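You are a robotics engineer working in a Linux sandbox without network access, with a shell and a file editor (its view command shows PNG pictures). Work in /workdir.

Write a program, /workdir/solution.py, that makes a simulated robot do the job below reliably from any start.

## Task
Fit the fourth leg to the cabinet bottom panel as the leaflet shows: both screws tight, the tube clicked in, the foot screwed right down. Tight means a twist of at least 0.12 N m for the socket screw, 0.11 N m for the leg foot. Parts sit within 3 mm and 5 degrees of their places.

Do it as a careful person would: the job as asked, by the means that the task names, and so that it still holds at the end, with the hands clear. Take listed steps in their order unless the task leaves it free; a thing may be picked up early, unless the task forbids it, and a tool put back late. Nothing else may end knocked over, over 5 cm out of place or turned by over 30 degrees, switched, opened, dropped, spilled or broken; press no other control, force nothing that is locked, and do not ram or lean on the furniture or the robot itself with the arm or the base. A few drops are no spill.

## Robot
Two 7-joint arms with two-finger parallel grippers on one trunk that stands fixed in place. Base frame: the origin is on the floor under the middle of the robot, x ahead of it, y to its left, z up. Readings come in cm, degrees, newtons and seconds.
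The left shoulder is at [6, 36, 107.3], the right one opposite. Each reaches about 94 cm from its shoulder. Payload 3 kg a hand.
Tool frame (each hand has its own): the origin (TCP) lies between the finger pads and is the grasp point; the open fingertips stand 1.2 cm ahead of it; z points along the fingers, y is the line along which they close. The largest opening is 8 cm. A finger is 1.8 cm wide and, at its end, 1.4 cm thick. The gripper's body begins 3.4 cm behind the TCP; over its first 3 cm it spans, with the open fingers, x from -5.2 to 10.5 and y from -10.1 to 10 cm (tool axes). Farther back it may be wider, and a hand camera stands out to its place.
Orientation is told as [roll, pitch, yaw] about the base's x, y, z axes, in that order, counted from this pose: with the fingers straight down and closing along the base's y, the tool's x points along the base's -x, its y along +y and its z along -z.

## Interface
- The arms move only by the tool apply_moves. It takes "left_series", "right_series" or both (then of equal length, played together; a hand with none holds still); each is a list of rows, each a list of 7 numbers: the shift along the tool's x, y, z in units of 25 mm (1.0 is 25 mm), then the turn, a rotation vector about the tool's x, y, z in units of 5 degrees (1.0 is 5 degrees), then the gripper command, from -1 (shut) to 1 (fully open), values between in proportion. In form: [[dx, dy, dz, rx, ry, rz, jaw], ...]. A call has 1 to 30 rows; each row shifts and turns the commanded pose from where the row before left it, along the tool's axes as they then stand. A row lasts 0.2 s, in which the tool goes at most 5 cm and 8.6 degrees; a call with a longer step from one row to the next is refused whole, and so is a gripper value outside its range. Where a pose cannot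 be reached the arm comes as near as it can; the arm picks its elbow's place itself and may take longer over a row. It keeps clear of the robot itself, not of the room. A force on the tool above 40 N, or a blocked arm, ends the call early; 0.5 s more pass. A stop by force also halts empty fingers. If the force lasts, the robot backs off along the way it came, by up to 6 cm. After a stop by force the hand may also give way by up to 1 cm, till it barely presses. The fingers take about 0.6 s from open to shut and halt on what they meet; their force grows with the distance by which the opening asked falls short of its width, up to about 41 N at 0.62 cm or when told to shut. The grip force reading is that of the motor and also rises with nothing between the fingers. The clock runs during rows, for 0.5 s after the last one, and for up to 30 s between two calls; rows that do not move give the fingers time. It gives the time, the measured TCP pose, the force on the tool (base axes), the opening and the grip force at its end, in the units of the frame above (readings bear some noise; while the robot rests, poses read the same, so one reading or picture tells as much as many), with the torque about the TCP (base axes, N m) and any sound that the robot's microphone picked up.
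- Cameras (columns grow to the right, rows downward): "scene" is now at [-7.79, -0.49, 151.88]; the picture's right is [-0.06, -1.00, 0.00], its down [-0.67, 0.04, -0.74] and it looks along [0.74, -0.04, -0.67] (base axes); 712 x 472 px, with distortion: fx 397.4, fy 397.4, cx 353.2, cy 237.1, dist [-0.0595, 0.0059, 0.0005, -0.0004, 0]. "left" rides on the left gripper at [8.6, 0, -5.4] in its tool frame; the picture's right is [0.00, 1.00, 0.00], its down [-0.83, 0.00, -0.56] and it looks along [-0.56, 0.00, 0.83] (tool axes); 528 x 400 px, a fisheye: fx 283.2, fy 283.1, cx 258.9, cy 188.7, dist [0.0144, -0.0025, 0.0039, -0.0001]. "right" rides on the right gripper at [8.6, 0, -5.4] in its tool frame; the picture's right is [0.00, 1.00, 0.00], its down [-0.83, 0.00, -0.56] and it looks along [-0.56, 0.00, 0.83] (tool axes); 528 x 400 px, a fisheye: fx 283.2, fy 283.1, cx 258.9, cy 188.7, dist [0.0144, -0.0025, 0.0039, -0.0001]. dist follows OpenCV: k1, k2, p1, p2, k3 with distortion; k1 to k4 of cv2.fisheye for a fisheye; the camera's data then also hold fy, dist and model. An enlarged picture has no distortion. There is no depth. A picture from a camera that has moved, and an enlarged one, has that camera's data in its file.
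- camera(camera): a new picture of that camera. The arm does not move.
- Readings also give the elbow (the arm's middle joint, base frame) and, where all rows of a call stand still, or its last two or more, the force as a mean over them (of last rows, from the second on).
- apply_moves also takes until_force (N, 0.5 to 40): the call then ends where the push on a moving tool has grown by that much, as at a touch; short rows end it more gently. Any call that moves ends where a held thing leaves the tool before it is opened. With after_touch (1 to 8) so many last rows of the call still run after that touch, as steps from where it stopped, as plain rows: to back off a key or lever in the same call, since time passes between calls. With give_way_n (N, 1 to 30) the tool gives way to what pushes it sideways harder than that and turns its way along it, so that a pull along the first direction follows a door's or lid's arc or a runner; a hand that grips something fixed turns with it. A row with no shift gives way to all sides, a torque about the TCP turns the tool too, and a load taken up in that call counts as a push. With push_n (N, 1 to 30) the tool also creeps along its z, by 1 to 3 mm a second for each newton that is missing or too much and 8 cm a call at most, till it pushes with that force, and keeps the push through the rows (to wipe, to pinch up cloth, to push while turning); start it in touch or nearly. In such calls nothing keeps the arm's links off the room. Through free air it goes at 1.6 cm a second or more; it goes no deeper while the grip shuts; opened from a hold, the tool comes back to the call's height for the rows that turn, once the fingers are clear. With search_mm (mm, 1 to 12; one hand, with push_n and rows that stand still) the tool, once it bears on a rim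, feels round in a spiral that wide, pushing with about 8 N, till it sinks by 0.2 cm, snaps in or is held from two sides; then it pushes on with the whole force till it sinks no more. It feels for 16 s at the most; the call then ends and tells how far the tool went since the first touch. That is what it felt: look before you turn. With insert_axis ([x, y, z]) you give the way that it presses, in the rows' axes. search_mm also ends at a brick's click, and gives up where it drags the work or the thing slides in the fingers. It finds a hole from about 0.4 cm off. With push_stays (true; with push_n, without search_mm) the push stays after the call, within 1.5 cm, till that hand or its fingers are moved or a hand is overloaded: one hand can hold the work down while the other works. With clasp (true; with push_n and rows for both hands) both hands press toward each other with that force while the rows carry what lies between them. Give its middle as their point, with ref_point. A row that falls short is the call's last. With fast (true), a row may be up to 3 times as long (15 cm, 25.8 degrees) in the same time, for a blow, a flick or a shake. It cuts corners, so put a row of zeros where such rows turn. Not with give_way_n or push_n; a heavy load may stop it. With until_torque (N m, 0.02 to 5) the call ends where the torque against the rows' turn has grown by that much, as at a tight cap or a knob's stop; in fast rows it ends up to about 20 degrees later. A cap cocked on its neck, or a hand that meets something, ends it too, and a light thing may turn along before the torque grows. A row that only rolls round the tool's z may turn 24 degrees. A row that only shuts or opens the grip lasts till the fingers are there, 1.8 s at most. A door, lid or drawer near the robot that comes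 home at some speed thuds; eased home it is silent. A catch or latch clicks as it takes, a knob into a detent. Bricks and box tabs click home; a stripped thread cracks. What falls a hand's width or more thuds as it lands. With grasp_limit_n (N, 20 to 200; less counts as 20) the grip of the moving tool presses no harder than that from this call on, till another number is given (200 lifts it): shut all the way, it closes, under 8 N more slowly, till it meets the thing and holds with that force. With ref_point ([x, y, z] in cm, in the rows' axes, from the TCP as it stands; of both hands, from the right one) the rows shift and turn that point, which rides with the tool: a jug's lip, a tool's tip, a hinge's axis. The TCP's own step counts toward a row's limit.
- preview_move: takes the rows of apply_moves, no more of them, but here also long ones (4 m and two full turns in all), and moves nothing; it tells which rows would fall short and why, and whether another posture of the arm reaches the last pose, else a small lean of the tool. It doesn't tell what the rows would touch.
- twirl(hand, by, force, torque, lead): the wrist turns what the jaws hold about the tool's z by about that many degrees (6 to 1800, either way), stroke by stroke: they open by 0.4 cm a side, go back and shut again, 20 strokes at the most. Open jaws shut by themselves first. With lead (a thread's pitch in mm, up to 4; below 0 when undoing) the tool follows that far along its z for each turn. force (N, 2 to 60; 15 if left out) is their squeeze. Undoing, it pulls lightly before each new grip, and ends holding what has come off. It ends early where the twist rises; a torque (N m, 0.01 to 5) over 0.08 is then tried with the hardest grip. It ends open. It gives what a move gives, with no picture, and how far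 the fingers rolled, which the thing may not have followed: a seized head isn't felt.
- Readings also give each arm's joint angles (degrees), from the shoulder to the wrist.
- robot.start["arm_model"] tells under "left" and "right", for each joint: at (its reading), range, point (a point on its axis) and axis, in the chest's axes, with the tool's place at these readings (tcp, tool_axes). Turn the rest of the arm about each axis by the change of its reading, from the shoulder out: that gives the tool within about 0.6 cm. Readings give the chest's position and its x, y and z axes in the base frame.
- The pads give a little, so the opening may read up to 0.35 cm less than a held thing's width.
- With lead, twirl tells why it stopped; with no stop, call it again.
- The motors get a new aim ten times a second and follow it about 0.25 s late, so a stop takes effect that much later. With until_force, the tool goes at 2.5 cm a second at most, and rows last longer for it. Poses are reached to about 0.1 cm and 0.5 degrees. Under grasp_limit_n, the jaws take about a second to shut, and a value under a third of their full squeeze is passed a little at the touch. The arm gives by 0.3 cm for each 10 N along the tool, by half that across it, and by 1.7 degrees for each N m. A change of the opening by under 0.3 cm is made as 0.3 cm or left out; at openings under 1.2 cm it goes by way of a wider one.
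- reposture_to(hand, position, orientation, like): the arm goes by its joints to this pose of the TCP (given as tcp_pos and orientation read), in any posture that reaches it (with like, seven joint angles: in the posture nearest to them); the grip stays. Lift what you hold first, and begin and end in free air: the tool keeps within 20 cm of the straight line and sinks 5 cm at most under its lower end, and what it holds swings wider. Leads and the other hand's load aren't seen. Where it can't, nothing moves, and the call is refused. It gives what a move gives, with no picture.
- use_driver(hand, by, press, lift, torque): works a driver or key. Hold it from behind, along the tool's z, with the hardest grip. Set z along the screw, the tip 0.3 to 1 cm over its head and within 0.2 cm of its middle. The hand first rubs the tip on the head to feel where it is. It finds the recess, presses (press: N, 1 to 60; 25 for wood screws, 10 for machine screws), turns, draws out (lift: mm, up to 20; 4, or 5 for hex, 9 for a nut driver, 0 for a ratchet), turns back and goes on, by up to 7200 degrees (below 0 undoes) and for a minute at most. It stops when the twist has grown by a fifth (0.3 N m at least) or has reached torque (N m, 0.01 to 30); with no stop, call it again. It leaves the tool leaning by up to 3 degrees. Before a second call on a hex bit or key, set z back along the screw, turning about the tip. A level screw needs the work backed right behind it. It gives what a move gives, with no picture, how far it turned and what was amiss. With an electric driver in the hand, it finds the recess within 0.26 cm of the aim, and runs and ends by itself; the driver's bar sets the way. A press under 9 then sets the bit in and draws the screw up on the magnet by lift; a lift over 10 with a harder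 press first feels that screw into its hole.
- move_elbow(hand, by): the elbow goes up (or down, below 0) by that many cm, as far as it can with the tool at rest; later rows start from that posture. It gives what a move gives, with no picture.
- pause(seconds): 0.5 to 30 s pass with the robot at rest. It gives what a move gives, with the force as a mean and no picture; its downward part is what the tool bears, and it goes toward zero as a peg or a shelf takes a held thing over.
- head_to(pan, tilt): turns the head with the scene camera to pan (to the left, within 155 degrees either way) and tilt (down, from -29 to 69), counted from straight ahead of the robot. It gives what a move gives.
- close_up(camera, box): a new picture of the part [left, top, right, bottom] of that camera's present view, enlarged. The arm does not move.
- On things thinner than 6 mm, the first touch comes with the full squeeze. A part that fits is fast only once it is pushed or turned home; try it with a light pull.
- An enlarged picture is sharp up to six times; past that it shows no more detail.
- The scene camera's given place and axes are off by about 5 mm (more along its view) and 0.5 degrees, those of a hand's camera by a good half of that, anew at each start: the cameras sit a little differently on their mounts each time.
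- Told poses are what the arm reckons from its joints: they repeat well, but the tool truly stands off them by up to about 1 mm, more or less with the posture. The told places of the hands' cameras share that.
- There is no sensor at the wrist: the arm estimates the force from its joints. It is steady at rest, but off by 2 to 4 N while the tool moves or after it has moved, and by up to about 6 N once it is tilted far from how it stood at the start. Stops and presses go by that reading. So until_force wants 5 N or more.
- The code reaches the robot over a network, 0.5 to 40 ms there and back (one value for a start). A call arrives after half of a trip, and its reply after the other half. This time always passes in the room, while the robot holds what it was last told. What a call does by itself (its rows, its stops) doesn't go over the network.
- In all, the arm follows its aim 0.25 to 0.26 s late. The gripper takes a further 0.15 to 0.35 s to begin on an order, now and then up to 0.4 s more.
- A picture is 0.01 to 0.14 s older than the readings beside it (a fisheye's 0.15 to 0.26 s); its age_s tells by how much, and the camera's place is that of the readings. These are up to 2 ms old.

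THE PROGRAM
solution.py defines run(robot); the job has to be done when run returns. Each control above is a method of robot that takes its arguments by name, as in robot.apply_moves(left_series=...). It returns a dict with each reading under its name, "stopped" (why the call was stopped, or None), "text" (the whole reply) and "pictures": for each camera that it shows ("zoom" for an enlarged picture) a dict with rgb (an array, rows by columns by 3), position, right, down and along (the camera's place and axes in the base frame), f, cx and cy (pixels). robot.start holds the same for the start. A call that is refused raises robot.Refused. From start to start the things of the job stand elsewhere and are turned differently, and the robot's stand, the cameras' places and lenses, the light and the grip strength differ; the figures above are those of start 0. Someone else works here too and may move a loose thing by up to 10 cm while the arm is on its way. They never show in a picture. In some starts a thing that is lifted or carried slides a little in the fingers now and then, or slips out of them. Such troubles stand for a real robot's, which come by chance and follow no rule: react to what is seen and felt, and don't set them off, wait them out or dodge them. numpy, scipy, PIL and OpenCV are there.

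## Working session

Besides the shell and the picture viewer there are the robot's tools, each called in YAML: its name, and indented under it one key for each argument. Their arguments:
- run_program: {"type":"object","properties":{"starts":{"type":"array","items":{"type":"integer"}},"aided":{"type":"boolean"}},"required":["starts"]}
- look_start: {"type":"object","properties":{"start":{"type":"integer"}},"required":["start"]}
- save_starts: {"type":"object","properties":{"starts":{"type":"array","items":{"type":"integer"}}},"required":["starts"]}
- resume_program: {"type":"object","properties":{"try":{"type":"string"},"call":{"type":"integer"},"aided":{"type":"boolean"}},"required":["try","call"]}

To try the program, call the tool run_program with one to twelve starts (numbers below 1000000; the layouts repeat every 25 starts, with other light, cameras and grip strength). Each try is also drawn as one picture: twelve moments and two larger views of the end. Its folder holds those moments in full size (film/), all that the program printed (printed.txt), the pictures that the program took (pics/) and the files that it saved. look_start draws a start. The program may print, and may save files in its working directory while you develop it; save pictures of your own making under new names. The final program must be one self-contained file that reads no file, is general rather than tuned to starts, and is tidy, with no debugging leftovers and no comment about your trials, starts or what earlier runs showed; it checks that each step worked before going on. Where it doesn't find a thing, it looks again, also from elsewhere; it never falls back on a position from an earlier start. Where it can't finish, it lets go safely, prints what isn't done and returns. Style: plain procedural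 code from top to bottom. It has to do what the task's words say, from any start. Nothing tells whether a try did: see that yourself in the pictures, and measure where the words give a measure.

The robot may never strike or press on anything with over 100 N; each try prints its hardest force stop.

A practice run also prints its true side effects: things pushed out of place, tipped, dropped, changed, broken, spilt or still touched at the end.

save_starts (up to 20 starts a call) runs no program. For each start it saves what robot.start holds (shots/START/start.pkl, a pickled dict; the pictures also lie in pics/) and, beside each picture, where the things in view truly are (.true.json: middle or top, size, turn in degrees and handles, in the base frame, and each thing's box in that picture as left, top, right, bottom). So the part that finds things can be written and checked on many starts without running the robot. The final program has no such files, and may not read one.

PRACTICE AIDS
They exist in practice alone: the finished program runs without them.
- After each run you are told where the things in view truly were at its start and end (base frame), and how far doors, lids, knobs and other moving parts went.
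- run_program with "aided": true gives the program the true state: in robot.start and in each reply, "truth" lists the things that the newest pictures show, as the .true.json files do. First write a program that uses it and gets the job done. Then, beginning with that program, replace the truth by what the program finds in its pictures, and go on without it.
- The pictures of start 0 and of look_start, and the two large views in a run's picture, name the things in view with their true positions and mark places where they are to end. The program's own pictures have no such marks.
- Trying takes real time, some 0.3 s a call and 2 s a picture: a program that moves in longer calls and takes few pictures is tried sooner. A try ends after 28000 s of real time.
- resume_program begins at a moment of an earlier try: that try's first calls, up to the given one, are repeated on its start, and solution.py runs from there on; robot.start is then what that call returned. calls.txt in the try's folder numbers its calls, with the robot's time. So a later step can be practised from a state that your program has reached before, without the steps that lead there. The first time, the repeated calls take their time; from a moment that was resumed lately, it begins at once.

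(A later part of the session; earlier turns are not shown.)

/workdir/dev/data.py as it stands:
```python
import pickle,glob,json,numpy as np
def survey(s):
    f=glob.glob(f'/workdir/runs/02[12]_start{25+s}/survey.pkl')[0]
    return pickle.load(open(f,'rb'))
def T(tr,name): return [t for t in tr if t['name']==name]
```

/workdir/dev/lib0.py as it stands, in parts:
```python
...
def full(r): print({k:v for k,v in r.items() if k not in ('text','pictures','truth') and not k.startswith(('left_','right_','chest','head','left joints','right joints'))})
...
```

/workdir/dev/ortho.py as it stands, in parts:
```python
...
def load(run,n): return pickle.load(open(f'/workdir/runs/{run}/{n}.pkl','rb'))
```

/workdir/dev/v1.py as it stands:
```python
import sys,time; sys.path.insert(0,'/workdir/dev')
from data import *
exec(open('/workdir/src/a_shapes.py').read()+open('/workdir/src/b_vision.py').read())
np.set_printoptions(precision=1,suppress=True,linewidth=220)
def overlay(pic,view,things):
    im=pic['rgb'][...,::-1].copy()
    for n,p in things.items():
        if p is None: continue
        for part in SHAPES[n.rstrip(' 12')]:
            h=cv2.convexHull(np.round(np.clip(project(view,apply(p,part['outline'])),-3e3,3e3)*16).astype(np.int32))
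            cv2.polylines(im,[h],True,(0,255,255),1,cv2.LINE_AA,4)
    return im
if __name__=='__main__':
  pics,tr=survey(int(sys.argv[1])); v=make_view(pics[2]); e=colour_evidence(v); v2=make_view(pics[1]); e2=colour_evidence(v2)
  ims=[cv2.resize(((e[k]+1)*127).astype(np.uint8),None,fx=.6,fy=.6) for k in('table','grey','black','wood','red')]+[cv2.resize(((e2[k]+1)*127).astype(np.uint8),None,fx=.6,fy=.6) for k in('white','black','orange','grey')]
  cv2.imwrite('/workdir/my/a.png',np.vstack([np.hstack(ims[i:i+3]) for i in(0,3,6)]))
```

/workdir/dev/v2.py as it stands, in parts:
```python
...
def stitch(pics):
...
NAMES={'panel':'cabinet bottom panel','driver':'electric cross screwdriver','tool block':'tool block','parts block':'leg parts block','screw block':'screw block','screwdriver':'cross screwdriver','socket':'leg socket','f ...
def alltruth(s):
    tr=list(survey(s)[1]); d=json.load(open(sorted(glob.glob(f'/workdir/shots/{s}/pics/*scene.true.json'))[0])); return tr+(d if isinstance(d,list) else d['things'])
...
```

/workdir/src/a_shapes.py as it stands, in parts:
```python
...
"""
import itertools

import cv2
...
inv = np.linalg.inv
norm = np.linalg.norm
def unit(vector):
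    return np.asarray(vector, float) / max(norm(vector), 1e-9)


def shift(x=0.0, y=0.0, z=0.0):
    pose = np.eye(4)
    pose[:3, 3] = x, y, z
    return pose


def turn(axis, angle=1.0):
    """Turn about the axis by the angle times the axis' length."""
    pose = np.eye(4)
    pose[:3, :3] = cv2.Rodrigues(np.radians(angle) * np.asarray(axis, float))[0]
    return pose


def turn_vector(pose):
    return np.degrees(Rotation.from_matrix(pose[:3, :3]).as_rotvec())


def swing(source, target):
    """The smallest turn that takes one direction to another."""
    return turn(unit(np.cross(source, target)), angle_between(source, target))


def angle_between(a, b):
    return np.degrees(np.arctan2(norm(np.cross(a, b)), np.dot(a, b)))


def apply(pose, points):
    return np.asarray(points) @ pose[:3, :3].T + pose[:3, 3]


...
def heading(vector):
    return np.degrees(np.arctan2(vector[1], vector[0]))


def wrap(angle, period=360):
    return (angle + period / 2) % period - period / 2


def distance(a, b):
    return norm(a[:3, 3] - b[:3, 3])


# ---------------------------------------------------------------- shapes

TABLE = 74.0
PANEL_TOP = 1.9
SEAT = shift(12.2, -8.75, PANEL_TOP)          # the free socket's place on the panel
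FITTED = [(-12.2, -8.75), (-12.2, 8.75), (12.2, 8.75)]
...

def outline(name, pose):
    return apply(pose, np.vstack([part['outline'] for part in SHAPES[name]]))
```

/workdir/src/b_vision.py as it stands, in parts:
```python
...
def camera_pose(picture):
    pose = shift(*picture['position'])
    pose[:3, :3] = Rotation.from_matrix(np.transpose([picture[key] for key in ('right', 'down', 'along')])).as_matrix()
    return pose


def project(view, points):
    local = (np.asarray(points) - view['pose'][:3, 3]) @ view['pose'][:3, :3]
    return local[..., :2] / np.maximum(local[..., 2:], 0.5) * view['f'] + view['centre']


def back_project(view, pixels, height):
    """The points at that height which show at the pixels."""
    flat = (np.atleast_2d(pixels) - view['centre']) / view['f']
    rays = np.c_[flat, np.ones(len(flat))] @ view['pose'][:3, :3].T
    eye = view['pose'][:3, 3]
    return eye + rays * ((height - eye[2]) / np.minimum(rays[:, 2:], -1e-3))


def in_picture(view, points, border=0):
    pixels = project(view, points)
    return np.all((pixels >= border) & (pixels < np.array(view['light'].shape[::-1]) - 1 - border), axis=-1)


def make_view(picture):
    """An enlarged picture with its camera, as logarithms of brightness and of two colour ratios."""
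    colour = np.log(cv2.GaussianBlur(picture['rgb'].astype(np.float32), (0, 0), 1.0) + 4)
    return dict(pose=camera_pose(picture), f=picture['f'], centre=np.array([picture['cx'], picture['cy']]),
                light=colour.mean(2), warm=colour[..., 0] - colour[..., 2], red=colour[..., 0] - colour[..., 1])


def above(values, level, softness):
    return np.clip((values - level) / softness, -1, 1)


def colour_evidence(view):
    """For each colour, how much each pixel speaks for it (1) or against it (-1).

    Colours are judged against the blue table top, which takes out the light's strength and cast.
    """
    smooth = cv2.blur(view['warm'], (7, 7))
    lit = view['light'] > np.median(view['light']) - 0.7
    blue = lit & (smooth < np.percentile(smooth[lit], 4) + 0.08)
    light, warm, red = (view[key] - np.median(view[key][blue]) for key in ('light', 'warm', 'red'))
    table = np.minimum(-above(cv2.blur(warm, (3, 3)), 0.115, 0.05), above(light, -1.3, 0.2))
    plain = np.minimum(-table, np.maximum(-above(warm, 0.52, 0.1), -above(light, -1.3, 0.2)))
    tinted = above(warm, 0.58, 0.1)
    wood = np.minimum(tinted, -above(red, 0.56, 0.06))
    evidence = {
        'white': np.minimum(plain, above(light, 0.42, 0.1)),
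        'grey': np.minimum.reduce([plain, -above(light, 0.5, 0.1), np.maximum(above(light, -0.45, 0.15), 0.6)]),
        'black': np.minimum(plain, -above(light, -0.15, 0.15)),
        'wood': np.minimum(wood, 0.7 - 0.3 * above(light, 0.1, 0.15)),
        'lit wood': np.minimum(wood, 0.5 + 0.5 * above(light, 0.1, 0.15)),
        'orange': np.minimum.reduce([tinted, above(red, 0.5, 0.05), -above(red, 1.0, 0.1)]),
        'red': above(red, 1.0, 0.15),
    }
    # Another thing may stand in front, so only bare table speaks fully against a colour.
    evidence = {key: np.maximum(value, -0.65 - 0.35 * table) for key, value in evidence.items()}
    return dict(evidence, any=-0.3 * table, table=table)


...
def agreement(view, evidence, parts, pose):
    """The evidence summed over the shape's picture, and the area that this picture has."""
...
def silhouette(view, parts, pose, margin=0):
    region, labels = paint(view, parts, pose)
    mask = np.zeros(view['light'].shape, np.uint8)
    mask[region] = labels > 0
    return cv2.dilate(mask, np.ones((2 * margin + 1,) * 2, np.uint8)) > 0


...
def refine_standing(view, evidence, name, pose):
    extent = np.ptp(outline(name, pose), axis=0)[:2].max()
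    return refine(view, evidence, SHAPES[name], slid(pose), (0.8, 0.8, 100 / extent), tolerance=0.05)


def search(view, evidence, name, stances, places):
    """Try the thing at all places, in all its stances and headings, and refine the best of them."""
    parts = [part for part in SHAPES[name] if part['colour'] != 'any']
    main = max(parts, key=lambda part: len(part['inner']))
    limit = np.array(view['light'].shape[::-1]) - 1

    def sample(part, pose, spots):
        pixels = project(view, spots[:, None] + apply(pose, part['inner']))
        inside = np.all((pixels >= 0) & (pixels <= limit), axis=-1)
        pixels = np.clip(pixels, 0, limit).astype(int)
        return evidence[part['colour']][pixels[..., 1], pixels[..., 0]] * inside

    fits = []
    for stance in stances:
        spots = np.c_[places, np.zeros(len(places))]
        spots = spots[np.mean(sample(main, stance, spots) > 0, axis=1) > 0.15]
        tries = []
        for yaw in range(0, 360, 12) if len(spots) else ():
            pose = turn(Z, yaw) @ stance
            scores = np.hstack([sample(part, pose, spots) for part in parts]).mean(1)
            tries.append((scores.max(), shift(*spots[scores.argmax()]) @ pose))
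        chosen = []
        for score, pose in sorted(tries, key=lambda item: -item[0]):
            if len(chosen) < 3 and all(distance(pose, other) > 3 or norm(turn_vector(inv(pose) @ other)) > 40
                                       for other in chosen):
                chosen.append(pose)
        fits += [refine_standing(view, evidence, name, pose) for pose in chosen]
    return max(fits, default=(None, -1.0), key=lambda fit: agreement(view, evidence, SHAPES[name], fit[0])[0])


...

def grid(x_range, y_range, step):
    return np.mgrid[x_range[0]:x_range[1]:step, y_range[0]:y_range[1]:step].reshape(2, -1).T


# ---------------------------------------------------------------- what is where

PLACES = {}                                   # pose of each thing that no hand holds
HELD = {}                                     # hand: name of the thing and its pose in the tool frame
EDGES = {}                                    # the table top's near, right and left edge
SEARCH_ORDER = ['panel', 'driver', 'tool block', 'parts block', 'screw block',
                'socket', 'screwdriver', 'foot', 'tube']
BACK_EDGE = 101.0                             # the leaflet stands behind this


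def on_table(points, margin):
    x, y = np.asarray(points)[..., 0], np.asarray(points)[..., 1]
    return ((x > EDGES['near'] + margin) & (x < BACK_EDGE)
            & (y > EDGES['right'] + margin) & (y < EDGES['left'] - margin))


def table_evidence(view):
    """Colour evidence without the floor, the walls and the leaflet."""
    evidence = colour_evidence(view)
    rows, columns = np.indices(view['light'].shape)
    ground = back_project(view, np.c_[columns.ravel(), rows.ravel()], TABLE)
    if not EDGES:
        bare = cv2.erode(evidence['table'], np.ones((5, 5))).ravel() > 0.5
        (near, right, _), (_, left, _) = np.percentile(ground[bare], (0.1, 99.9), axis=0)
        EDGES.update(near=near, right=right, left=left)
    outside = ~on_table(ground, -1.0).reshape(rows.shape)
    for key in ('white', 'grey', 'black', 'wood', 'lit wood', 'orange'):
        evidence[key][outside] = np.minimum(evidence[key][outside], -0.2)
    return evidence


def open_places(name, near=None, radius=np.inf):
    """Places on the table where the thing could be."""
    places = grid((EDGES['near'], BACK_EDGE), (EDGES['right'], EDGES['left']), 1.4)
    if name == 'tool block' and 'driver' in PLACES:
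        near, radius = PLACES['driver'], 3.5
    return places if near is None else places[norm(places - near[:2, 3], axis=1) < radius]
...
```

View /workdir/my/a.png

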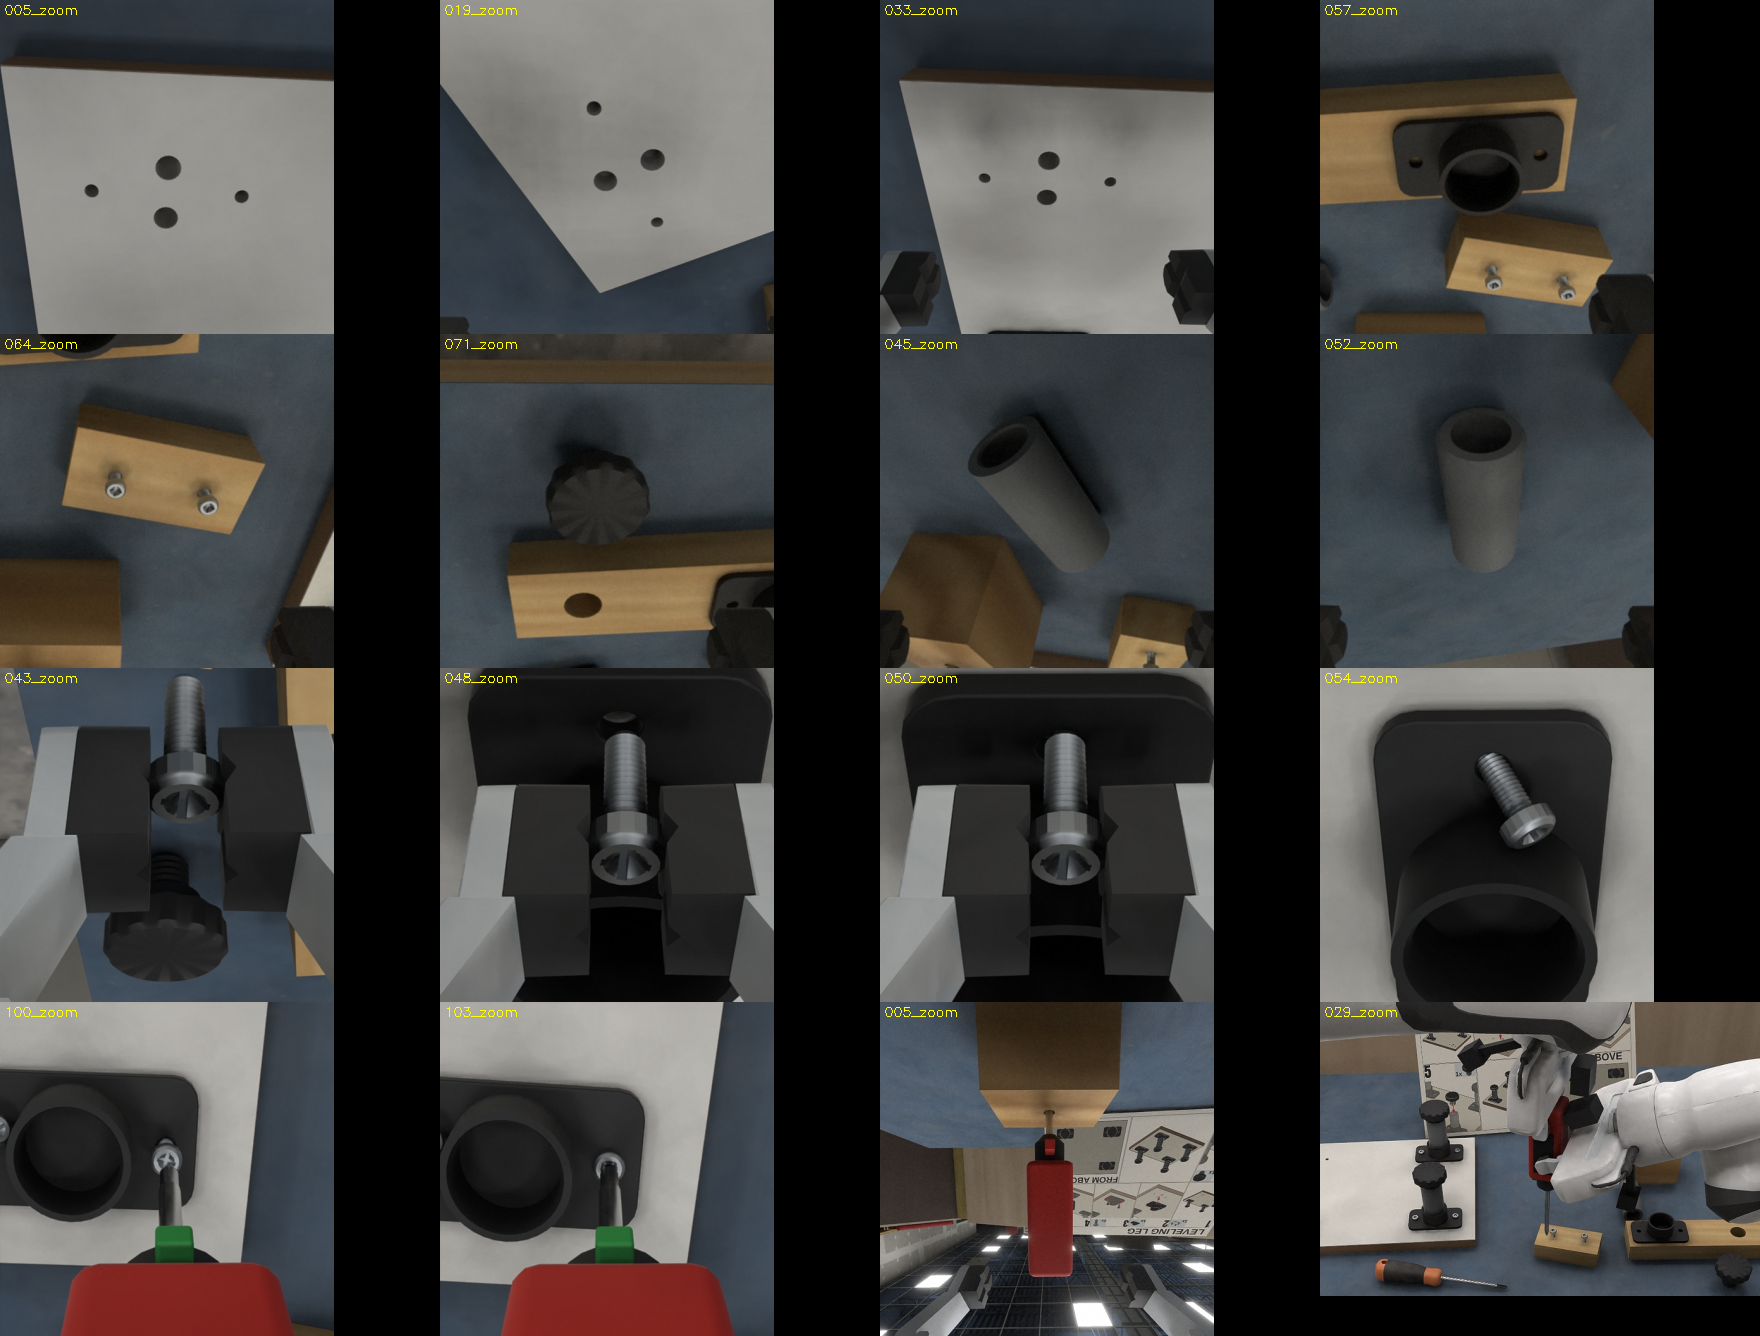

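```bash
cd /workdir; cat > dev/t4.py <<'E'
import re,glob
exec(open('/workdir/src/a_shapes.py').read())
np.set_printoptions(precision=0,suppress=True,linewidth=200)
seen=set()
for f in sorted(glob.glob('/workdir/runs/0[01]*/printed.txt')):
  for l in open(f):
    m=re.search(r'(left|right) (\[.*?\]) (\[.*?\]) F.* q (\[.*?\])',l)
    if not m: continue
    h=m[1];p,o,q=[np.array(eval(m[i])) for i in(2,3,4)]
    P=shift(*p);P[:3,:3]=Rotation.from_euler('xyz',o,degrees=True).as_matrix();P=P@turn(Y,180)
    lean=swing(-Z,P[:3,2]); lv=turn_vector(lean)
    key=(h,*np.round(p/6),*np.round(o/12))
    if key in seen or norm(lv)<8: continue
    seen.add(key)
    tw=heading(-(inv(lean)@P)[:3,0]); s=1 if h=='left' else -1; S=np.array([6,36*s,107.3])
    fl=p-20.7*P[:3,2]; az=heading(fl-S); r=turn(Z,az)[:3,0]; t=turn(Z,az)[:3,1]
    print(h,p,'tw',round(tw),'az',round(az),'roll',round(lv@r),'out',round(-lv@t),'resid',round(wrap(s*q[6]-(tw-az))),q,'fl',round(norm(fl-S)))
E
python3 dev/t4.py; python3 - <<'E'
import pickle
d=pickle.load(open('/workdir/shots/0/start.pkl','rb'))
print(d['arm_model']['left']['range']); print({k:(v if k!='rgb' else v.shape) for k,v in d['pictures']['left'].items()})
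h=pickle.load(open('/workdir/runs/010_start6/holes.pkl','rb')); print({k:(v if k!='rgb' else v.shape) for k,v in h[0][1].items()})
E
cat dev/e13.py
```

```text
right [ 55. -15. 105.] tw 90 az 0 roll 90 out 1 resid 52 [ -10.   10.   10.  132.   90.   88. -142.] fl 49
right [ 76. -24.  92.] tw 0 az 11 roll -5 out 29 resid -21 [  4.  30.   4. 110. -28.  11.  32.] fl 61
left [ 55.  13. 110.] tw -90 az -7 roll -56 out 7 resid -31 [  23.   -5.  -11.  129.   64.   63. -114.] fl 52
right [ 74. -24. 102.] tw 0 az 13 roll -10 out 44 resid -37 [ 26.  18. -22. 119. -41.  -2.  50.] fl 56
right [ 81. -24.  94.] tw 0 az 12 roll -13 out 61 resid -51 [ 48.  57. -54. 105. -22. -31.  63.] fl 58
right [ 89. -24.  89.] tw 0 az 10 roll -11 out 61 resid -52 [ 34.  67. -45.  82. -23. -24.  63.] fl 66
right [ 89. -24.  98.] tw 0 az 11 roll -11 out 61 resid -49 [ 31.  53. -38.  86. -32. -18.  60.] fl 66
right [ 62.  -5. 100.] tw 70 az 15 roll 50 out 36 resid -106 [ -22.   41.   38.  105. -108.  -33.   51.] fl 52
left [ 67.   9. 104.] tw -110 az -12 roll -44 out -6 resid -19 [  25.   27.  -14.   91.   51.   78. -117.] fl 68
left [ 53.   6. 104.] tw -50 az -26 roll -18 out 40 resid -61 [ 42.  -4.  -4. 139.  76.   9. -86.] fl 44
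right [ 58. -16. 100.] tw 70 az 3 roll 57 out 25 resid -120 [ -50.   43.   54.  116. -124.  -32.   53.] fl 46
right [ 79. -22.  84.] tw 78 az 7 roll 13 out 17 resid 4 [ -6.  46.  18.  94.   1.  25. -74.] fl 68
right [ 79. -17.  83.] tw -77 az 19 roll -17 out 11 resid -7 [ 29.  50. -16.  85.  -8.  36. 103.] fl 72
right [78. -2. 91.] tw -102 az 26 roll 0 out 15 resid 9 [ 38.  49. -17.  75.  18.  43. 119.] fl 74
right [78. -2. 77.] tw -102 az 26 roll 0 out 15 resid 14 [ 39.  65. -19.  70.  28.  34. 114.] fl 75
right [61.  3. 77.] tw -102 az 36 roll -3 out 15 resid 31 [ 65.  50. -28. 104.  47.  21. 107.] fl 63
right [ 74. -14. 102.] tw 8 az 20 roll -10 out 44 resid -7 [ 43.  23. -27. 117.  -5.  -2.  19.] fl 58
right [ 82. -10.  94.] tw 8 az 22 roll -15 out 60 resid -10 [ 45.  52. -31.  98.   4. -23.  25.] fl 62
right [89. -9. 89.] tw 8 az 21 roll -13 out 61 resid -14 [ 36.  68. -28.  72.   4. -15.  26.] fl 70
right [89. -9. 98.] tw 8 az 21 roll -14 out 60 resid -11 [ 36.  56. -26.  78.   1. -11.  23.] fl 69
right [ 68.  -0. 100.] tw 50 az 24 roll 27 out 56 resid -51 [  8.  34.  12. 111. -52. -31.  25.] fl 55
right [ 60.  -9. 100.] tw 50 az 17 roll 33 out 53 resid -29 [-32.  28.  47. 138. -40. -33.  -4.] fl 44
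left [58.  3. 94.] tw -126 az -30 roll -9 out 3 resid 3 [ -0.  22.  33. 114.  -4.  43. -93.] fl 61
left [71. 15. 96.] tw -60 az -17 roll -4 out 9 resid 3 [  1.  26.  18. 103.  -5.  44. -40.] fl 66
right [58.  2. 84.] tw 40 az 36 roll 4 out 42 resid -108 [  -6.   44.   38.  110. -131.   10.  104.] fl 51
right [ 74. -12. 102.] tw 0 az 24 roll -19 out 41 resid 0 [ 63.  30. -45. 115.   6.   3.  24.] fl 59
right [82. -9. 94.] tw 0 az 25 roll -26 out 56 resid -7 [ 57.  58. -44.  97.  14. -17.  32.] fl 63
right [89. -9. 89.] tw 0 az 23 roll -24 out 57 resid -13 [ 46.  73. -43.  72.  14.  -9.  35.] fl 70
right [89. -9. 98.] tw 0 az 23 roll -24 out 58 resid -8 [ 47.  62. -41.  77.  12.  -6.  30.] fl 70
right [ 70.  -2. 100.] tw 40 az 24 roll 17 out 60 resid -39 [ 19.  32.   0. 114. -37. -32.  22.] fl 55
right [ 69.  10. 103.] tw 35 az 36 roll -2 out 62 resid -12 [ 44.  34. -11. 105.  -9. -22.  14.] fl 60
right [ 64.   7. 103.] tw 35 az 37 roll -2 out 62 resid -10 [ 48.  27. -14. 120.  -6. -28.  11.] fl 54
right [ 82. -22.  88.] tw -73 az 6 roll 19 out -4 resid 14 [ 20.  63. -28.  53.  45.  78.  64.] fl 79
right [ 82. -22.  76.] tw -73 az 6 roll 20 out -4 resid 16 [ 17.  75. -23.  47.  46.  70.  63.] fl 79
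right [62.  2. 92.] tw -90 az 21 roll 51 out 19 resid 57 [ 35.  29. -10. 108.  84.  52.  54.] fl 60
left [62. 11. 98.] tw -90 az -8 roll -55 out 7 resid -42 [   4.   17.    9.  118.   68.   56. -124.] fl 57
left [62.  6. 94.] tw -90 az -13 roll -54 out 12 resid -49 [   7.   23.   12.  115.   72.   50. -126.] fl 58
right [ 81. -17.  84.] tw 107 az 19 roll -20 out -1 resid -3 [ 29.  60. -18.  64.  -5.  59. -85.] fl 77
right [ 81. -17.  78.] tw 106 az 19 roll -18 out 4 resid -5 [ 28.  65. -17.  64.  -4.  49. -82.] fl 77
left [62.  6. 94.] tw -90 az -13 roll -53 out 13 resid -49 [   8.   23.   12.  115.   72.   50. -126.] fl 58
right [ 72. -42.  76.] tw -73 az -11 roll 18 out -9 resid 26 [ 14.  56. -29.  86.  49.  62.  36.] fl 71
right [62.  2. 92.] tw -90 az 21 roll 52 out 19 resid 57 [ 38.  30. -14. 109.  86.  53.  53.] fl 60
[[-164.0, 164.0], [-99.0, 99.0], [-164.0, 164.0], [6.0, 174.0], [-164.0, 164.0], [-33.0, 179.0], [-209.0, 119.0]]
{'position': array([ 47.88,  16.23, 115.31]), 'right': array([1.e-04, 1.e+00, 9.e-04]), 'down': array([ 8.273e-01, -6.000e-04,  5.617e-01]), 'along': array([ 5.617e-01,  8.000e-04, -8.273e-01]), 'f': 283.2, 'cx': 258.9, 'cy': 188.7, 'fy': 283.1, 'dist': array([ 0.0144, -0.0025,  0.0039, -0.0001]), 'model': 'fisheye', 'age_s': 0.182, 'rgb': (400, 528, 3)}
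{'position': array([63.96, 16.25, 95.18]), 'right': array([-1.5e-03,  1.0e+00, -8.0e-04]), 'down': array([0.8261, 0.0016, 0.5636]), 'along': array([ 5.636e-01,  2.000e-04, -8.261e-01]), 'f': 749.3, 'cx': 261.9, 'cy': 420.6, 'age_s': 0.183, 'rgb': (528, 528, 3)}
def run(robot):
    robot=Timed(robot); init(robot)
    r=note(robot.twirl(hand='left',by=1080,force=20,torque=.22,lead=3)); full(r); show('left'); cam('left'); tell('leg foot','leg tube','leg socket')
    r=note(robot.twirl(hand='left',by=60,force=30,torque=.22,lead=3)); full(r); show('left'); cam('left'); tell('leg foot','leg tube','leg socket')
    print(r['text'])
    print(robot.log)
```

```bash
cd /workdir; python3 - <<'E'
import sys; sys.path.insert(0,'dev')
from data import *
for s in (2,6,15,0):
    pics,tr=survey(s)
    for t in tr:
        if t['name'] in ('leg tube',) or (s==6): print(s,{k:v for k,v in t.items() if k not in('box',)})
E
df -h /workdir | tail -1; cat dev/e11.py | head -40; head -5 runs/019_start6/calls.txt
```

```text
2 {'name': 'leg tube', 'centre': [79.9, -19.9, 75.7], 'size': [3.4, 3.4, 7.5], 'yaw': -36.0, 'tilt': 90, 'foot_top_z': [74.0, 77.4]}
6 {'name': 'cabinet bottom panel', 'centre': [82.7, 27.8, 80.1], 'size': [37.0, 28.0, 12.2], 'yaw': -93.0, 'tilt': 0, 'foot_top_z': [74.0, 86.2]}
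6 {'name': 'leg socket', 'centre': [67.7, -5.8, 77.8], 'size': [8.8, 4.8, 3.5], 'yaw': -86.0, 'tilt': 0, 'foot_top_z': [76.1, 79.6]}
6 {'name': 'socket screw', 'centre': [78.1, 0.7, 77.2], 'size': [1.1, 1.1, 2.1], 'yaw': 78.0, 'tilt': 0, 'foot_top_z': [76.2, 78.3]}
6 {'name': 'socket screw', 'centre': [77.1, -4.2, 77.2], 'size': [1.1, 1.1, 2.1], 'yaw': 78.0, 'tilt': 0, 'foot_top_z': [76.2, 78.3]}
6 {'name': 'leg tube', 'centre': [81.3, -19.5, 75.7], 'size': [3.4, 3.4, 7.5], 'yaw': -110.0, 'tilt': 90, 'foot_top_z': [74.0, 77.4]}
6 {'name': 'leg foot', 'centre': [60.0, -18.1, 76.0], 'size': [5.2, 5.2, 4.1], 'yaw': -94.0, 'tilt': 0, 'foot_top_z': [74.0, 78.1]}
6 {'name': 'cross screwdriver', 'centre': [60.8, 42.8, 75.5], 'size': [20.4, 3.4, 3.1], 'yaw': -101.0, 'tilt': 0, 'foot_top_z': [74.0, 77.1], 'handles': [[61.9, 48.3, 75.5]]}
15 {'name': 'leg tube', 'centre': [80.7, -15.9, 77.7], 'size': [3.4, 3.4, 7.5], 'yaw': 59.0, 'tilt': 0, 'foot_top_z': [74.0, 81.5]}
0 {'name': 'leg tube', 'centre': [88.7, -39.9, 75.7], 'size': [3.4, 3.4, 7.5], 'yaw': 27.0, 'tilt': 90, 'foot_top_z': [74.0, 77.4]}
/dev/vda        252G  1.9G   80G   3% /
def run(robot):
    robot=Timed(robot); T=time.time()
    init(robot); S['jaw']['right']=.5; show('left')
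    go('right',[55,-50,102],ori(0))
    H=np.array([73.1,16.3,0])
    r=go('left',pose('left')[0]-[0,0,3],step=.4,until_force=8); full(r); show('left')
    cam('left'); tell('leg tube','leg socket')
    r=note(robot.apply_moves(left_series=[[0,0,.04,0,0,0,-1]]*14,until_force=28)); full(r); show('left')
    cam('left'); tell('leg tube','leg socket')
    jaw('left',7); go('left',H+[0,0,95],ori(-90))
    F=np.array([60,-18.1,77.9]); R=ori(4)
    go('left',F+[0,0,15],R); go('left',F,R,step=2); jaw('left',0); show('left')
    go('left',F+[0,0,15],R); go('left',H+[0,0,91],R); cam('left'); tell('leg foot','leg tube')
    t=pose('left')[0]-truth('leg foot')[0]['centre']; print(t)
    H[:2]=truth('leg tube')[0]['centre'][:2]
    exact('left',H+t+[0,0,84+2.05+.4],R); show('left')
    r=go('left',pose('left')[0]-[0,0,2],step=.2,until_force=6); full(r); show('left')
    cam('left'); tell('leg foot','leg tube')
    for i in range(2):
        r=note(robot.twirl(hand='left',by=1800,force=20,torque=.3,lead=3)); full(r); show('left'); cam('left'); tell('leg foot','leg tube')
        if r['stopped'] and 'twist' in r['stopped']: break
    print(robot.log)
1 1.8 s apply_moves
2 4.7 s apply_moves
3 5.9 s apply_moves
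4 6.6 s apply_moves
5 7.6 s pause
```

```bash
cd /workdir; python3 - <<'E'
s=open('src/a_shapes.py').read()
s=s.replace("import itertools\n","import functools\nimport heapq\nimport itertools\n")
a=s.index("# ---------------------------------------------------------------- shapes")
s=s[:a]+'''def grid(x_range, y_range, step):
    return np.mgrid[x_range[0]:x_range[1]:step, y_range[0]:y_range[1]:step].reshape(2, -1).T


# ---------------------------------------------------------------- shapes

TABLE = 74.0
PANEL_TOP = 1.9
SEAT = shift(12.2, -8.75, PANEL_TOP)          # the free socket's place on the panel
FITTED = [(-12.2, -8.75), (-12.2, 8.75), (12.2, 8.75)]
PEG_HOLES = [(0, -1.2, 0), (0, 1.2, 0)]
SCREW_HOLES = [(-3.3, 0, 0), (3.3, 0, 0)]
SCREW_STANDS = [(-2.5, 0, 2.2), (2.5, 0, 2.2)]  # where the screws' tips are in their block
PEG, PLATE, BOSS = 0.9, 0.5, 2.6              # heights of the socket, from the underside of its plate
TUBE_LENGTH, FOOT_HEIGHT, SCREW_LENGTH, DRIVER_LENGTH = 7.5, 4.1, 2.1, 22.0
THREAD_LENGTH = 1.8
TUBE_TOP = PLATE + TUBE_LENGTH                # heights of a fitted leg over the panel
LEG_HEIGHT = TUBE_TOP + FOOT_HEIGHT - THREAD_LENGTH


def slab(colour, length, width, bottom, top, corner=0.0, x=0.0, y=0.0):
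    """A box with rounded upright edges, with points on its edges and points inside it."""
    middle = np.array([x, y, (bottom + top) / 2])
    half = np.array([length, width, top - bottom]) / 2
    rim = []
    for quarter, signs in enumerate(((1, 1), (-1, 1), (-1, -1), (1, -1))):
        for angle in np.linspace(0, np.pi / 2, 7 if corner else 1) + quarter * np.pi / 2:
            rim.append((half[:2] - corner) * signs + corner * np.array([np.cos(angle), np.sin(angle)]))
    edges = np.array([(*point, z) for point in rim for z in (-half[2], half[2])])
    steps = [np.linspace(-1, 1, int(min(2 + size / 1.5, 7))) * max(size - 0.25 - 0.3 * corner, 0) for size in half]
    inner = np.unique(list(itertools.product(*steps)), axis=0)
    return dict(colour=colour, middle=middle, half=half, corner=corner, outline=edges + middle, inner=inner + middle)


def rod(colour, diameter, bottom, top, x=0.0, y=0.0):
    return slab(colour, diameter, diameter, bottom, top, diameter / 2, x, y)


def board(side, face, length, width, height):
    return [slab(side, length, width, 0, height), slab(face, length, width, height - 0.01, height)]


def leg(x=0.0, y=0.0, z=0.0):
    """Plate, boss, tube and foot of a fitted leg."""
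    return [slab('black', 8.8, 4.8, z, z + PLATE, 0.8, x, y), rod('black', 4.1, z + PLATE, z + BOSS, x, y),
            rod('any', 3.4, z + BOSS, z + TUBE_TOP, x, y), rod('black', 5.1, z + LEG_HEIGHT - 1.2, z + LEG_HEIGHT, x, y)]


# Each thing is a list of parts; later parts hide earlier ones. The socket's origin is under its
# plate, the driver's and the screw's at the tip, the foot's at the end of its stud. The tube's
# origin is its middle, and its z points to the countersunk end, which takes the foot.
SHAPES = {
    'panel': board('any', 'white', 37, 28, PANEL_TOP) + [part for x, y in FITTED for part in leg(x, y, PANEL_TOP)],
    'driver': [rod('any', 0.6, 0, 8), rod('any', 3.0, 8, 11), slab('red', 4.2, 4.2, 11, DRIVER_LENGTH, 0.5)],
    'tool block': board('wood', 'lit wood', 10.5, 7, 7),
    'parts block': board('wood', 'lit wood', 22, 6, 3),
    'screw block': board('wood', 'lit wood', 10, 5, 3),
    'screwdriver': [rod('any', 0.6, -15.7, -4.7), rod('orange', 2.5, -5.3, -3.3),
                    rod('orange', 2.9, 3.1, 4.7), rod('black', 3.1, -3.3, 3.1)],
    'socket': leg()[:2],
    'foot': [rod('black', 2.1, 0, THREAD_LENGTH), rod('black', 2.9, THREAD_LENGTH, 2.9),
             rod('black', 5.1, 2.9, FOOT_HEIGHT)],
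    'tube': [rod('grey', 3.4, -TUBE_LENGTH / 2, TUBE_LENGTH / 2)],
    'screw': [rod('steel', 0.6, 0, 1.6), rod('steel', 1.05, 1.6, SCREW_LENGTH)],
}

# The ways in which each thing rests on a level top, before it is turned about the upright and shifted.
LEVEL = np.eye(4)
STANCES = {
    'panel': [LEVEL],
    'driver': [shift(z=0.6)],
    'tool block': [LEVEL],
    'parts block': [LEVEL],
    'screw block': [LEVEL],
    'screwdriver': [shift(z=1.5) @ turn(Y, 90)],
    'socket': [shift(z=0.95) @ turn(Y, 12.5)],
    'foot': [LEVEL, shift(x=-2, z=0.85) @ turn(Y, 60), shift(z=FOOT_HEIGHT) @ turn(Y, 180)],
    'tube': [shift(z=1.7) @ turn(Y, 90), shift(z=TUBE_LENGTH / 2)],
}


def outline(parts, pose=LEVEL):
    return apply(pose, np.vstack([part['outline'] for part in parts]))


def middle(parts, pose=LEVEL):
    points = outline(parts)
    return apply(pose, (points.min(0) + points.max(0)) / 2)


def skin(parts, step=1.7):
    """Points spread over the parts' surfaces."""
    points = []
    for part in parts:
        half, corner = part['half'], part['corner']
        box = np.array(list(itertools.product(*[np.linspace(-size, size, int(2 * size / step) + 2) for size in half])))
        box = box[np.isclose(np.abs(box), half).any(1)]
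        core = np.clip(box[:, :2], corner - half[:2], half[:2] - corner)
        beyond = box[:, :2] - core
        box[:, :2] = core + beyond * corner / np.maximum(norm(beyond, axis=1, keepdims=True), corner + 1e-9)
        points.append(box + part['middle'])
    return np.vstack(points)


def gaps(points, parts, pose):
    """Each point's distance from the parts; below zero inside them."""
    local = apply(inv(pose), points)[:, None]
    corners = np.array([part['corner'] for part in parts])
    out = np.abs(local - [part['middle'] for part in parts]) - [part['half'] for part in parts]
    x, y, z = out[..., 0] + corners, out[..., 1] + corners, out[..., 2]
    side = np.hypot(np.maximum(x, 0), np.maximum(y, 0)) + np.minimum(np.maximum(x, y), 0) - corners
    return (np.hypot(np.maximum(side, 0), np.maximum(z, 0)) + np.minimum(np.maximum(side, z), 0)).min(1)


'''
open('src/a_shapes.py','w').write(s.replace("    return norm(a[:3, 3] - b[:3, 3])\n\n\ndef grid","    return norm(a[:3, 3] - b[:3, 3])\n\n\ndef turn_between(a, b):\n    return norm(turn_vector(inv(a) @ b))\n\n\ndef grid"))

s=open('src/b_vision.py').read()
a=s.index("def search(view")
s=s[:a].replace("outline(name, pose)","outline(SHAPES[name], pose)").replace("""    colour = np.log(cv2.GaussianBlur(picture['rgb'].astype(np.float32), (0, 0), 1.0) + 4)
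    return dict(pose=camera_pose(picture), f=picture['f'], centre=np.array([picture['cx'], picture['cy']]),
                light=colour.mean(2), warm=colour[..., 0] - colour[..., 2], red=colour[..., 0] - colour[..., 1])
""","""    rgb = cv2.GaussianBlur(picture['rgb'].astype(np.float32), (0, 0), 1.0)
    colour = np.log(rgb + 4)
    return dict(pose=camera_pose(picture), f=picture['f'], centre=np.array([picture['cx'], picture['cy']]),
                grey=rgb.mean(2), hidden=np.zeros(rgb.shape[:2], bool),
                light=colour.mean(2), warm=colour[..., 0] - colour[..., 2], red=colour[..., 0] - colour[..., 1])
""").replace("with its camera, as logarithms of brightness and of two colour ratios","with its camera: grey values, and logarithms of brightness and of two colour ratios")
s=s.replace("""def above(values""","""def sample(image, pixels):
    pixels = np.asarray(pixels, np.float32)
    flat = pixels.reshape(-1, pixels.shape[-2], 2)
    values = cv2.remap(np.asarray(image, np.float32), flat, None, cv2.INTER_LINEAR, borderMode=cv2.BORDER_REPLICATE)
    return values.reshape(pixels.shape[:-1])


def pixels_per_cm(view, point):
    return view['f'] / ((point - view['pose'][:3, 3]) @ view['pose'][:3, 2])


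def above(values""")
s=s.replace("""    lit = view['light'] > np.median(view['light']) - 0.7
""","""    lit = (view['light'] > np.median(view['light']) - 0.7) & ~view['hidden']
""").replace("""        'red': above(red, 1.0, 0.15),
""","""        'red': above(red, 1.0, 0.15),
        'steel': np.minimum(-tinted, above(light, -0.3, 0.2)),
""").replace("""    return dict(evidence, any=-0.3 * table, table=table)
""","""    evidence.update(any=-0.3 * table, table=table)
    return {key: value * ~view['hidden'] for key, value in evidence.items()}
""")
s+='''def search(view, evidence, name, rests):
    """Try the thing in all headings, for each stance at its spots, and refine the best tries."""
    parts = [part for part in SHAPES[name] if part['colour'] != 'any']
    main = max(parts, key=lambda part: len(part['inner']))
    limit = np.array(view['light'].shape[::-1]) - 1

    def votes(part, pose, spots):
        pixels = project(view, spots[:, None] + apply(pose, part['inner']))
        inside = np.all((pixels >= 0) & (pixels <= limit), axis=-1)
        pixels = np.clip(pixels, 0, limit).astype(int)
        return evidence[part['colour']][pixels[..., 1], pixels[..., 0]] * inside

    fits = []
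    for stance, spots in rests:
        spots = spots[np.mean(votes(main, stance, spots) > 0, axis=1) > 0.15]
        tries = []
        for yaw in range(0, 360, 12) if len(spots) else ():
            pose = turn(Z, yaw) @ stance
            scores = np.hstack([votes(part, pose, spots) for part in parts]).mean(1)
            tries.append((scores.max(), shift(*spots[scores.argmax()]) @ pose))
        chosen = []
        for _, pose in sorted(tries, key=lambda item: -item[0]):
            if len(chosen) < 3 and all(distance(pose, other) > 3 or turn_between(pose, other) > 40 for other in chosen):
                chosen.append(pose)
        fits += [refine_standing(view, evidence, name, pose) for pose in chosen]
    return max(fits, default=(None, -1.0), key=lambda fit: agreement(view, evidence, SHAPES[name], fit[0])[0])


def explain(view, evidence, name, pose):
    """Take the pixels that a thing accounts for out of the evidence for other things."""
    for colour in {part['colour'] for part in SHAPES[name]} - {'white'}:
        mask = silhouette(view, [part for part in SHAPES[name] if part['colour'] == colour], pose, 2)
        for key in ('wood', 'lit wood') if 'wood' in colour else ('grey', 'black', 'orange'):
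            evidence[key][mask] = np.minimum(evidence[key][mask], -0.2)


def rim_points(view, parts, pose):
    """Points on the shape's visible outline, in its own frame, and the outward way at each in the picture."""
    points, normals = [], []
    for part in parts:
        pixels = project(view, apply(pose, part['outline']))
        ring = cv2.convexHull(pixels.astype(np.float32), returnPoints=False).ravel()
        for start, end in zip(ring, np.roll(ring, -1)):
            edge = pixels[end] - pixels[start]
            count = int(norm(edge) / 6 + 0.7)
            for share in (np.arange(count) + 0.5) / max(count, 1):
                points.append(part['outline'][start] * (1 - share) + part['outline'][end] * share)
                normals.append(unit([edge[1], -edge[0]]))
    points, normals = np.array(points), np.array(normals)
    covered = silhouette(view, parts, pose) | view['hidden']
    beside = project(view, apply(pose, points)) + 3 * normals
    visible = in_picture(view, apply(pose, points), 8) & (sample(covered, beside) < 0.5)
    return points[visible], normals[visible]


def fit_outline(view, parts, posed, spreads, reaches=(0.6, 0.25, 0.1)):
    """Fit a shape's outline to the edges of something dark on a light ground.

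    The pose is posed(values), and the values are expected within their spreads. Gives the pose
    and the share of the outline that lies on an edge.
    """
    values = np.zeros(len(spreads))
    scale = pixels_per_cm(view, middle(parts, posed(values)))
    for reach in reaches:
        points, normals = rim_points(view, parts, posed(values))
        if len(points) < 12:
            return posed(values), 0.0
        pixels = project(view, apply(posed(values), points))
        offsets = np.arange(-int(reach * scale) - 2, int(reach * scale) + 3)
        slopes = np.gradient(sample(view['grey'], pixels[:, None] + offsets[:, None] * normals[:, None]), axis=1)
        peaks = np.maximum(slopes - 0.7 * slopes.max(1, keepdims=True), 0)
        peaks *= np.abs(offsets - offsets[slopes.argmax(1), None]) < 5
        edges = pixels + normals * (peaks @ offsets / (peaks.sum(1) + 1e-6))[:, None]
        strong = slopes.max(1) > max(0.25 * np.percentile(slopes.max(1), 80), 1.0)

        def misses(values):
            return np.sum((project(view, apply(posed(values), points)) - edges) * normals, axis=1)[strong] / scale

        def residuals(values):
            bounded = np.arctan(misses(values) / (0.15 * reach)) * 0.15 * reach
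            return np.r_[bounded / (0.004 * np.sqrt(len(points))), values / spreads]

        values = least_squares(residuals, values, x_scale=spreads).x
    return posed(values), np.sum(np.abs(misses(values)) < 0.04) / len(points)


def find_holes(view, expected):
    """The seat's pose and the pixels of its four holes, or None. The pose is headed like the expected one."""
    height = expected[2, 3]
    size = int(1.8 * pixels_per_cm(view, expected[:3, 3])) | 1
    white = cv2.morphologyEx(view['grey'], cv2.MORPH_CLOSE, np.ones((size, size), np.uint8))
    dark = (view['grey'] < 0.65 * white) & (white > 0.5 * white.max()) & ~view['hidden']
    pegs, pilots = [], []
    for contour in cv2.findContours(dark.astype(np.uint8), cv2.RETR_LIST, cv2.CHAIN_APPROX_NONE)[0]:
        rim = back_project(view, contour[:, 0], height)
        moments = cv2.moments(rim[:, :2].astype(np.float32))
        diameter = 2 * np.sqrt(moments['m00'] / np.pi)
        if 0.35 < diameter < 1.35:
            centre = np.array([moments['m10'] / moments['m00'], moments['m01'] / moments['m00'], height])
            if norm(rim - centre, axis=1).max() < 0.65 * diameter:
                (pegs if diameter > 0.8 else pilots).append(centre)
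    for pair, ends in itertools.product(itertools.permutations(pegs, 2), itertools.permutations(pilots, 2)):
        holes = np.array(pair + ends)
        seat = shift(*holes.mean(0)) @ turn(Z, heading(ends[1] - ends[0]))
        if turn_between(seat, expected) < 90 and np.abs(apply(seat, PEG_HOLES + SCREW_HOLES) - holes).max() < 0.25:
            return seat, project(view, holes)
    return None


# ---------------------------------------------------------------- what is where

PLACES = {}                                   # pose of each loose thing that no hand holds
HELD = {}                                     # hand: name of the thing and its pose in the tool frame
HOMES = {}                                    # where the things belong that have to go back
DONE = []                                     # the finished parts of the job
EDGES = {}                                    # the table top's near, right and left edge
BACK_EDGE = 101.0                             # the leaflet stands behind this
SEARCH_ORDER = [['panel'], ['driver'], ['tool block'], ['parts block'], ['screw block'],
                ['socket'], ['screwdriver'], ['foot', 'tube']]


def seat():
    return PLACES['panel'] @ SEAT


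def on_table(points, margin):
    x, y = np.asarray(points)[..., 0], np.asarray(points)[..., 1]
    return ((x > EDGES['near'] + margin) & (x < BACK_EDGE)
            & (y > EDGES['right'] + margin) & (y < EDGES['left'] - margin))


def table_evidence(view):
    """Colour evidence without the floor, the walls and the leaflet."""
    evidence = colour_evidence(view)
    rows, columns = np.indices(view['light'].shape)
    ground = back_project(view, np.c_[columns.ravel(), rows.ravel()], TABLE)
    if not EDGES:
        bare = cv2.erode(evidence['table'], np.ones((5, 5))).ravel() > 0.5
        (near, right, _), (_, left, _) = np.percentile(ground[bare], (0.1, 99.9), axis=0)
        EDGES.update(near=near, right=right, left=left)
    outside = ~on_table(ground, -1.0).reshape(rows.shape)
    for key in ('white', 'grey', 'black', 'wood', 'lit wood', 'orange'):
        evidence[key][outside] = np.minimum(evidence[key][outside], -0.2)
    return evidence


def possible_rests(name, near, radius):
    """The stances in which the thing could be, each with the spots where it could be so."""
    spots = grid((EDGES['near'], BACK_EDGE), (EDGES['right'], EDGES['left']), 1.4)
    spots = np.c_[spots, np.full(len(spots), TABLE)]
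    if name == 'tool block' and 'driver' in PLACES:
        near, radius = PLACES['driver'][:3, 3], 3.5
    if near is not None:
        spots = spots[norm(spots[:, :2] - near[:2], axis=1) < radius]
    if name in ('socket', 'foot', 'tube') and 'panel' in PLACES:
        spots[gaps(spots, SHAPES['panel'], PLACES['panel']) <= 0.01, 2] += PANEL_TOP
    if name == 'socket' and 'parts block' in PLACES:
        raised = gaps(spots, SHAPES['parts block'], PLACES['parts block'])
        return [(LEVEL, spots[raised < 1] + 3 * Z), (STANCES[name][0], spots[raised > 4])]
    return [(stance, spots) for stance in STANCES[name]]


def seek(view, evidence, names, near=None, radius=np.inf):
    """Search for things that may be taken for each other. Gives the poses that explain the picture best."""
    results = []
    for order in itertools.permutations(names):
        rest = {key: value.copy() for key, value in evidence.items()}
        found, total = {}, 0.0
        for name in order:
            pose, share = search(view, rest, name, possible_rests(name, near, radius))
            if share > 0.25:
                found[name] = pose
                total += agreement(view, rest, SHAPES[name], pose)[0]
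                explain(view, rest, name, pose)
        results.append((total, found))
    return max(results, key=lambda result: result[0])[1]


'''
open('src/b_vision.py','w').write(s)
E
cat > dev/v2b.py <<'E'
from v2 import *
W={};ims=[]
for s in range(24):
    pics,tr=survey(s); tr=alltruth(s); p=stitch(pics); t0=time.time(); v=make_view(p); v['hidden']=cv2.dilate((p['rgb']==60).all(2).astype(np.uint8),np.ones((1,1)))>0; v['hidden']=cv2.dilate(cv2.erode(v['hidden'].astype(np.uint8),np.ones((3,3))),np.ones((7,7)))>0
    EDGES.clear(); PLACES.clear(); e=table_evidence(v)
    for names in SEARCH_ORDER:
        f=seek(v,e,names)
        for n in f: PLACES[n]=f[n]; explain(v,e,n,f[n])
    out=''; th=dict(PLACES)
    for n in NAMES:
        if n not in th: out+=f' {n} NONE'; continue
        t=T(tr,NAMES[n]); c=middle(SHAPES[n],th[n])
        d=(c-t[0]['centre'])[:2] if t else np.zeros(2)
        if n=='panel': d0=d
        elif t: out+=f' {n[:6]} {norm(d-d0):.1f}'
        if n in('foot','tube','socket'): out+=f'/{angle_between(th[n][:3,2],Z)-t[0]["tilt"]:.0f}'
    print(s,f'{time.time()-t0:.1f}s',out); ims.append(overlay(p,v,th)[90:400]); W[s]=(th,dict(EDGES),d0)
pickle.dump(W,open('/workdir/dev/worlds.pkl','wb'))
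cv2.imwrite('/workdir/my/a.png',np.vstack([np.hstack([ims[i] for i in r]) for r in((2,9),(10,13),(15,12))]))
E
cd dev; python3 v2b.py
```

```text
0 2.0s  screwd 0.7 socket 0.6/0 foot 1.3/-0 tube 0.6/0
1 2.0s  screwd 0.4 socket 0.4/0 foot 0.3/0 tube 0.3/0
2 1.9s  driver 0.7 tool b 1.7 parts  1.4 screw  0.8 screwd 0.1 socket 1.2/0 foot 1.2/0 tube 1.7/0
3 2.0s  driver 2.4 parts  1.4 screw  1.2 screwd 0.5 socket 1.6/0 foot 1.6/0 tube 1.4/0
4 2.0s  driver 0.2 parts  0.7 screw  0.5 screwd 0.6 socket 0.5/0 foot 0.5/0 tube 1.0/0
5 2.1s  driver 1.1 tool b 0.3 parts  0.4 screw  0.2 screwd 0.5 socket 0.6/0 foot 0.4/0 tube 0.4/0
6 2.0s  driver 1.6 tool b 0.7 parts  0.8 screw  0.6 screwd 0.1 socket 1.0/0 foot 0.8/0 tube 0.7/0
7 2.0s  driver 1.0 tool b 0.4 parts  0.5 screw  0.3 screwd 0.4 socket 0.2/0 foot 1.0/-0 tube 0.5/0
8 1.9s  driver 0.7 tool b 0.5 parts  0.5 screw  0.4 screwd 0.4 socket 0.2/0 foot 0.3/0 tube 0.5/0
9 1.9s  driver 0.7 parts  0.8 screw  0.6 screwd 0.3 socket 1.0/0 foot 0.5/0 tube 0.6/0
10 1.9s  driver 0.9 parts  0.4 screw  0.3 screwd 0.4 socket 0.6/0 foot 0.8/-60 tube 0.3/0
11 1.9s  driver 0.8 parts  0.4 screw  0.3 screwd 0.5 socket 0.2/0 foot 0.6/-0 tube 0.6/0
12 1.9s  driver 2.1 tool b 0.9 parts  1.0 screw  0.9 screwd 0.1 socket 0.9/0 foot 1.0/60 tube 0.9/0
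13 2.0s  driver 1.2 parts  0.3 screw  0.3 screwd 0.4 socket 0.4/0 foot 0.5/-5 tube 0.4/0
14 1.9s  driver 0.6 tool b 0.4 parts  0.3 screw  0.4 screwd 0.3 socket 0.2/0 foot 0.5/0 tube 0.6/0
15 2.0s  driver 1.7 tool b 0.1 parts  0.1 screw  0.2 screwd 0.3 socket 0.4/0 foot 0.8/-0 tube 3.3/90
16 1.9s  driver 0.5 parts  0.3 screw  0.2 screwd 0.3 socket 0.2/0 foot 0.4/0 tube 0.5/0
17 2.0s  driver 0.5 parts  0.1 screw  0.1 screwd 0.5 socket 0.2/0 foot 0.7/-0 tube 0.2/0
18 1.9s  driver 0.8 tool b 0.1 parts  0.1 screw  0.0 screwd 0.5 socket 0.4/0 foot 0.8/0 tube 0.6/0
19 2.1s  driver 1.8 tool b 0.4 parts  0.6 screw  0.3 screwd 0.1 socket 0.8/0 foot 0.7/0 tube 0.6/0
20 1.9s  driver 0.3 parts  0.5 screw  0.2 screwd 0.7 socket 0.5/0 foot 0.7/-0 tube 0.2/0
21 2.0s  driver 0.8 tool b 0.5 parts  0.4 screw  0.3 screwd 0.6 socket 0.5/0 foot 0.9/-0 tube 0.5/0
22 1.9s  driver 0.6 parts  0.5 screw  0.4 screwd 0.6 socket 0.6/0 foot 0.5/0 tube 0.7/0
23 2.0s  driver 2.2 parts  0.7 screw  0.5 screwd 0.2 socket 0.7/0 foot 0.8/0 tube 1.1/0
```

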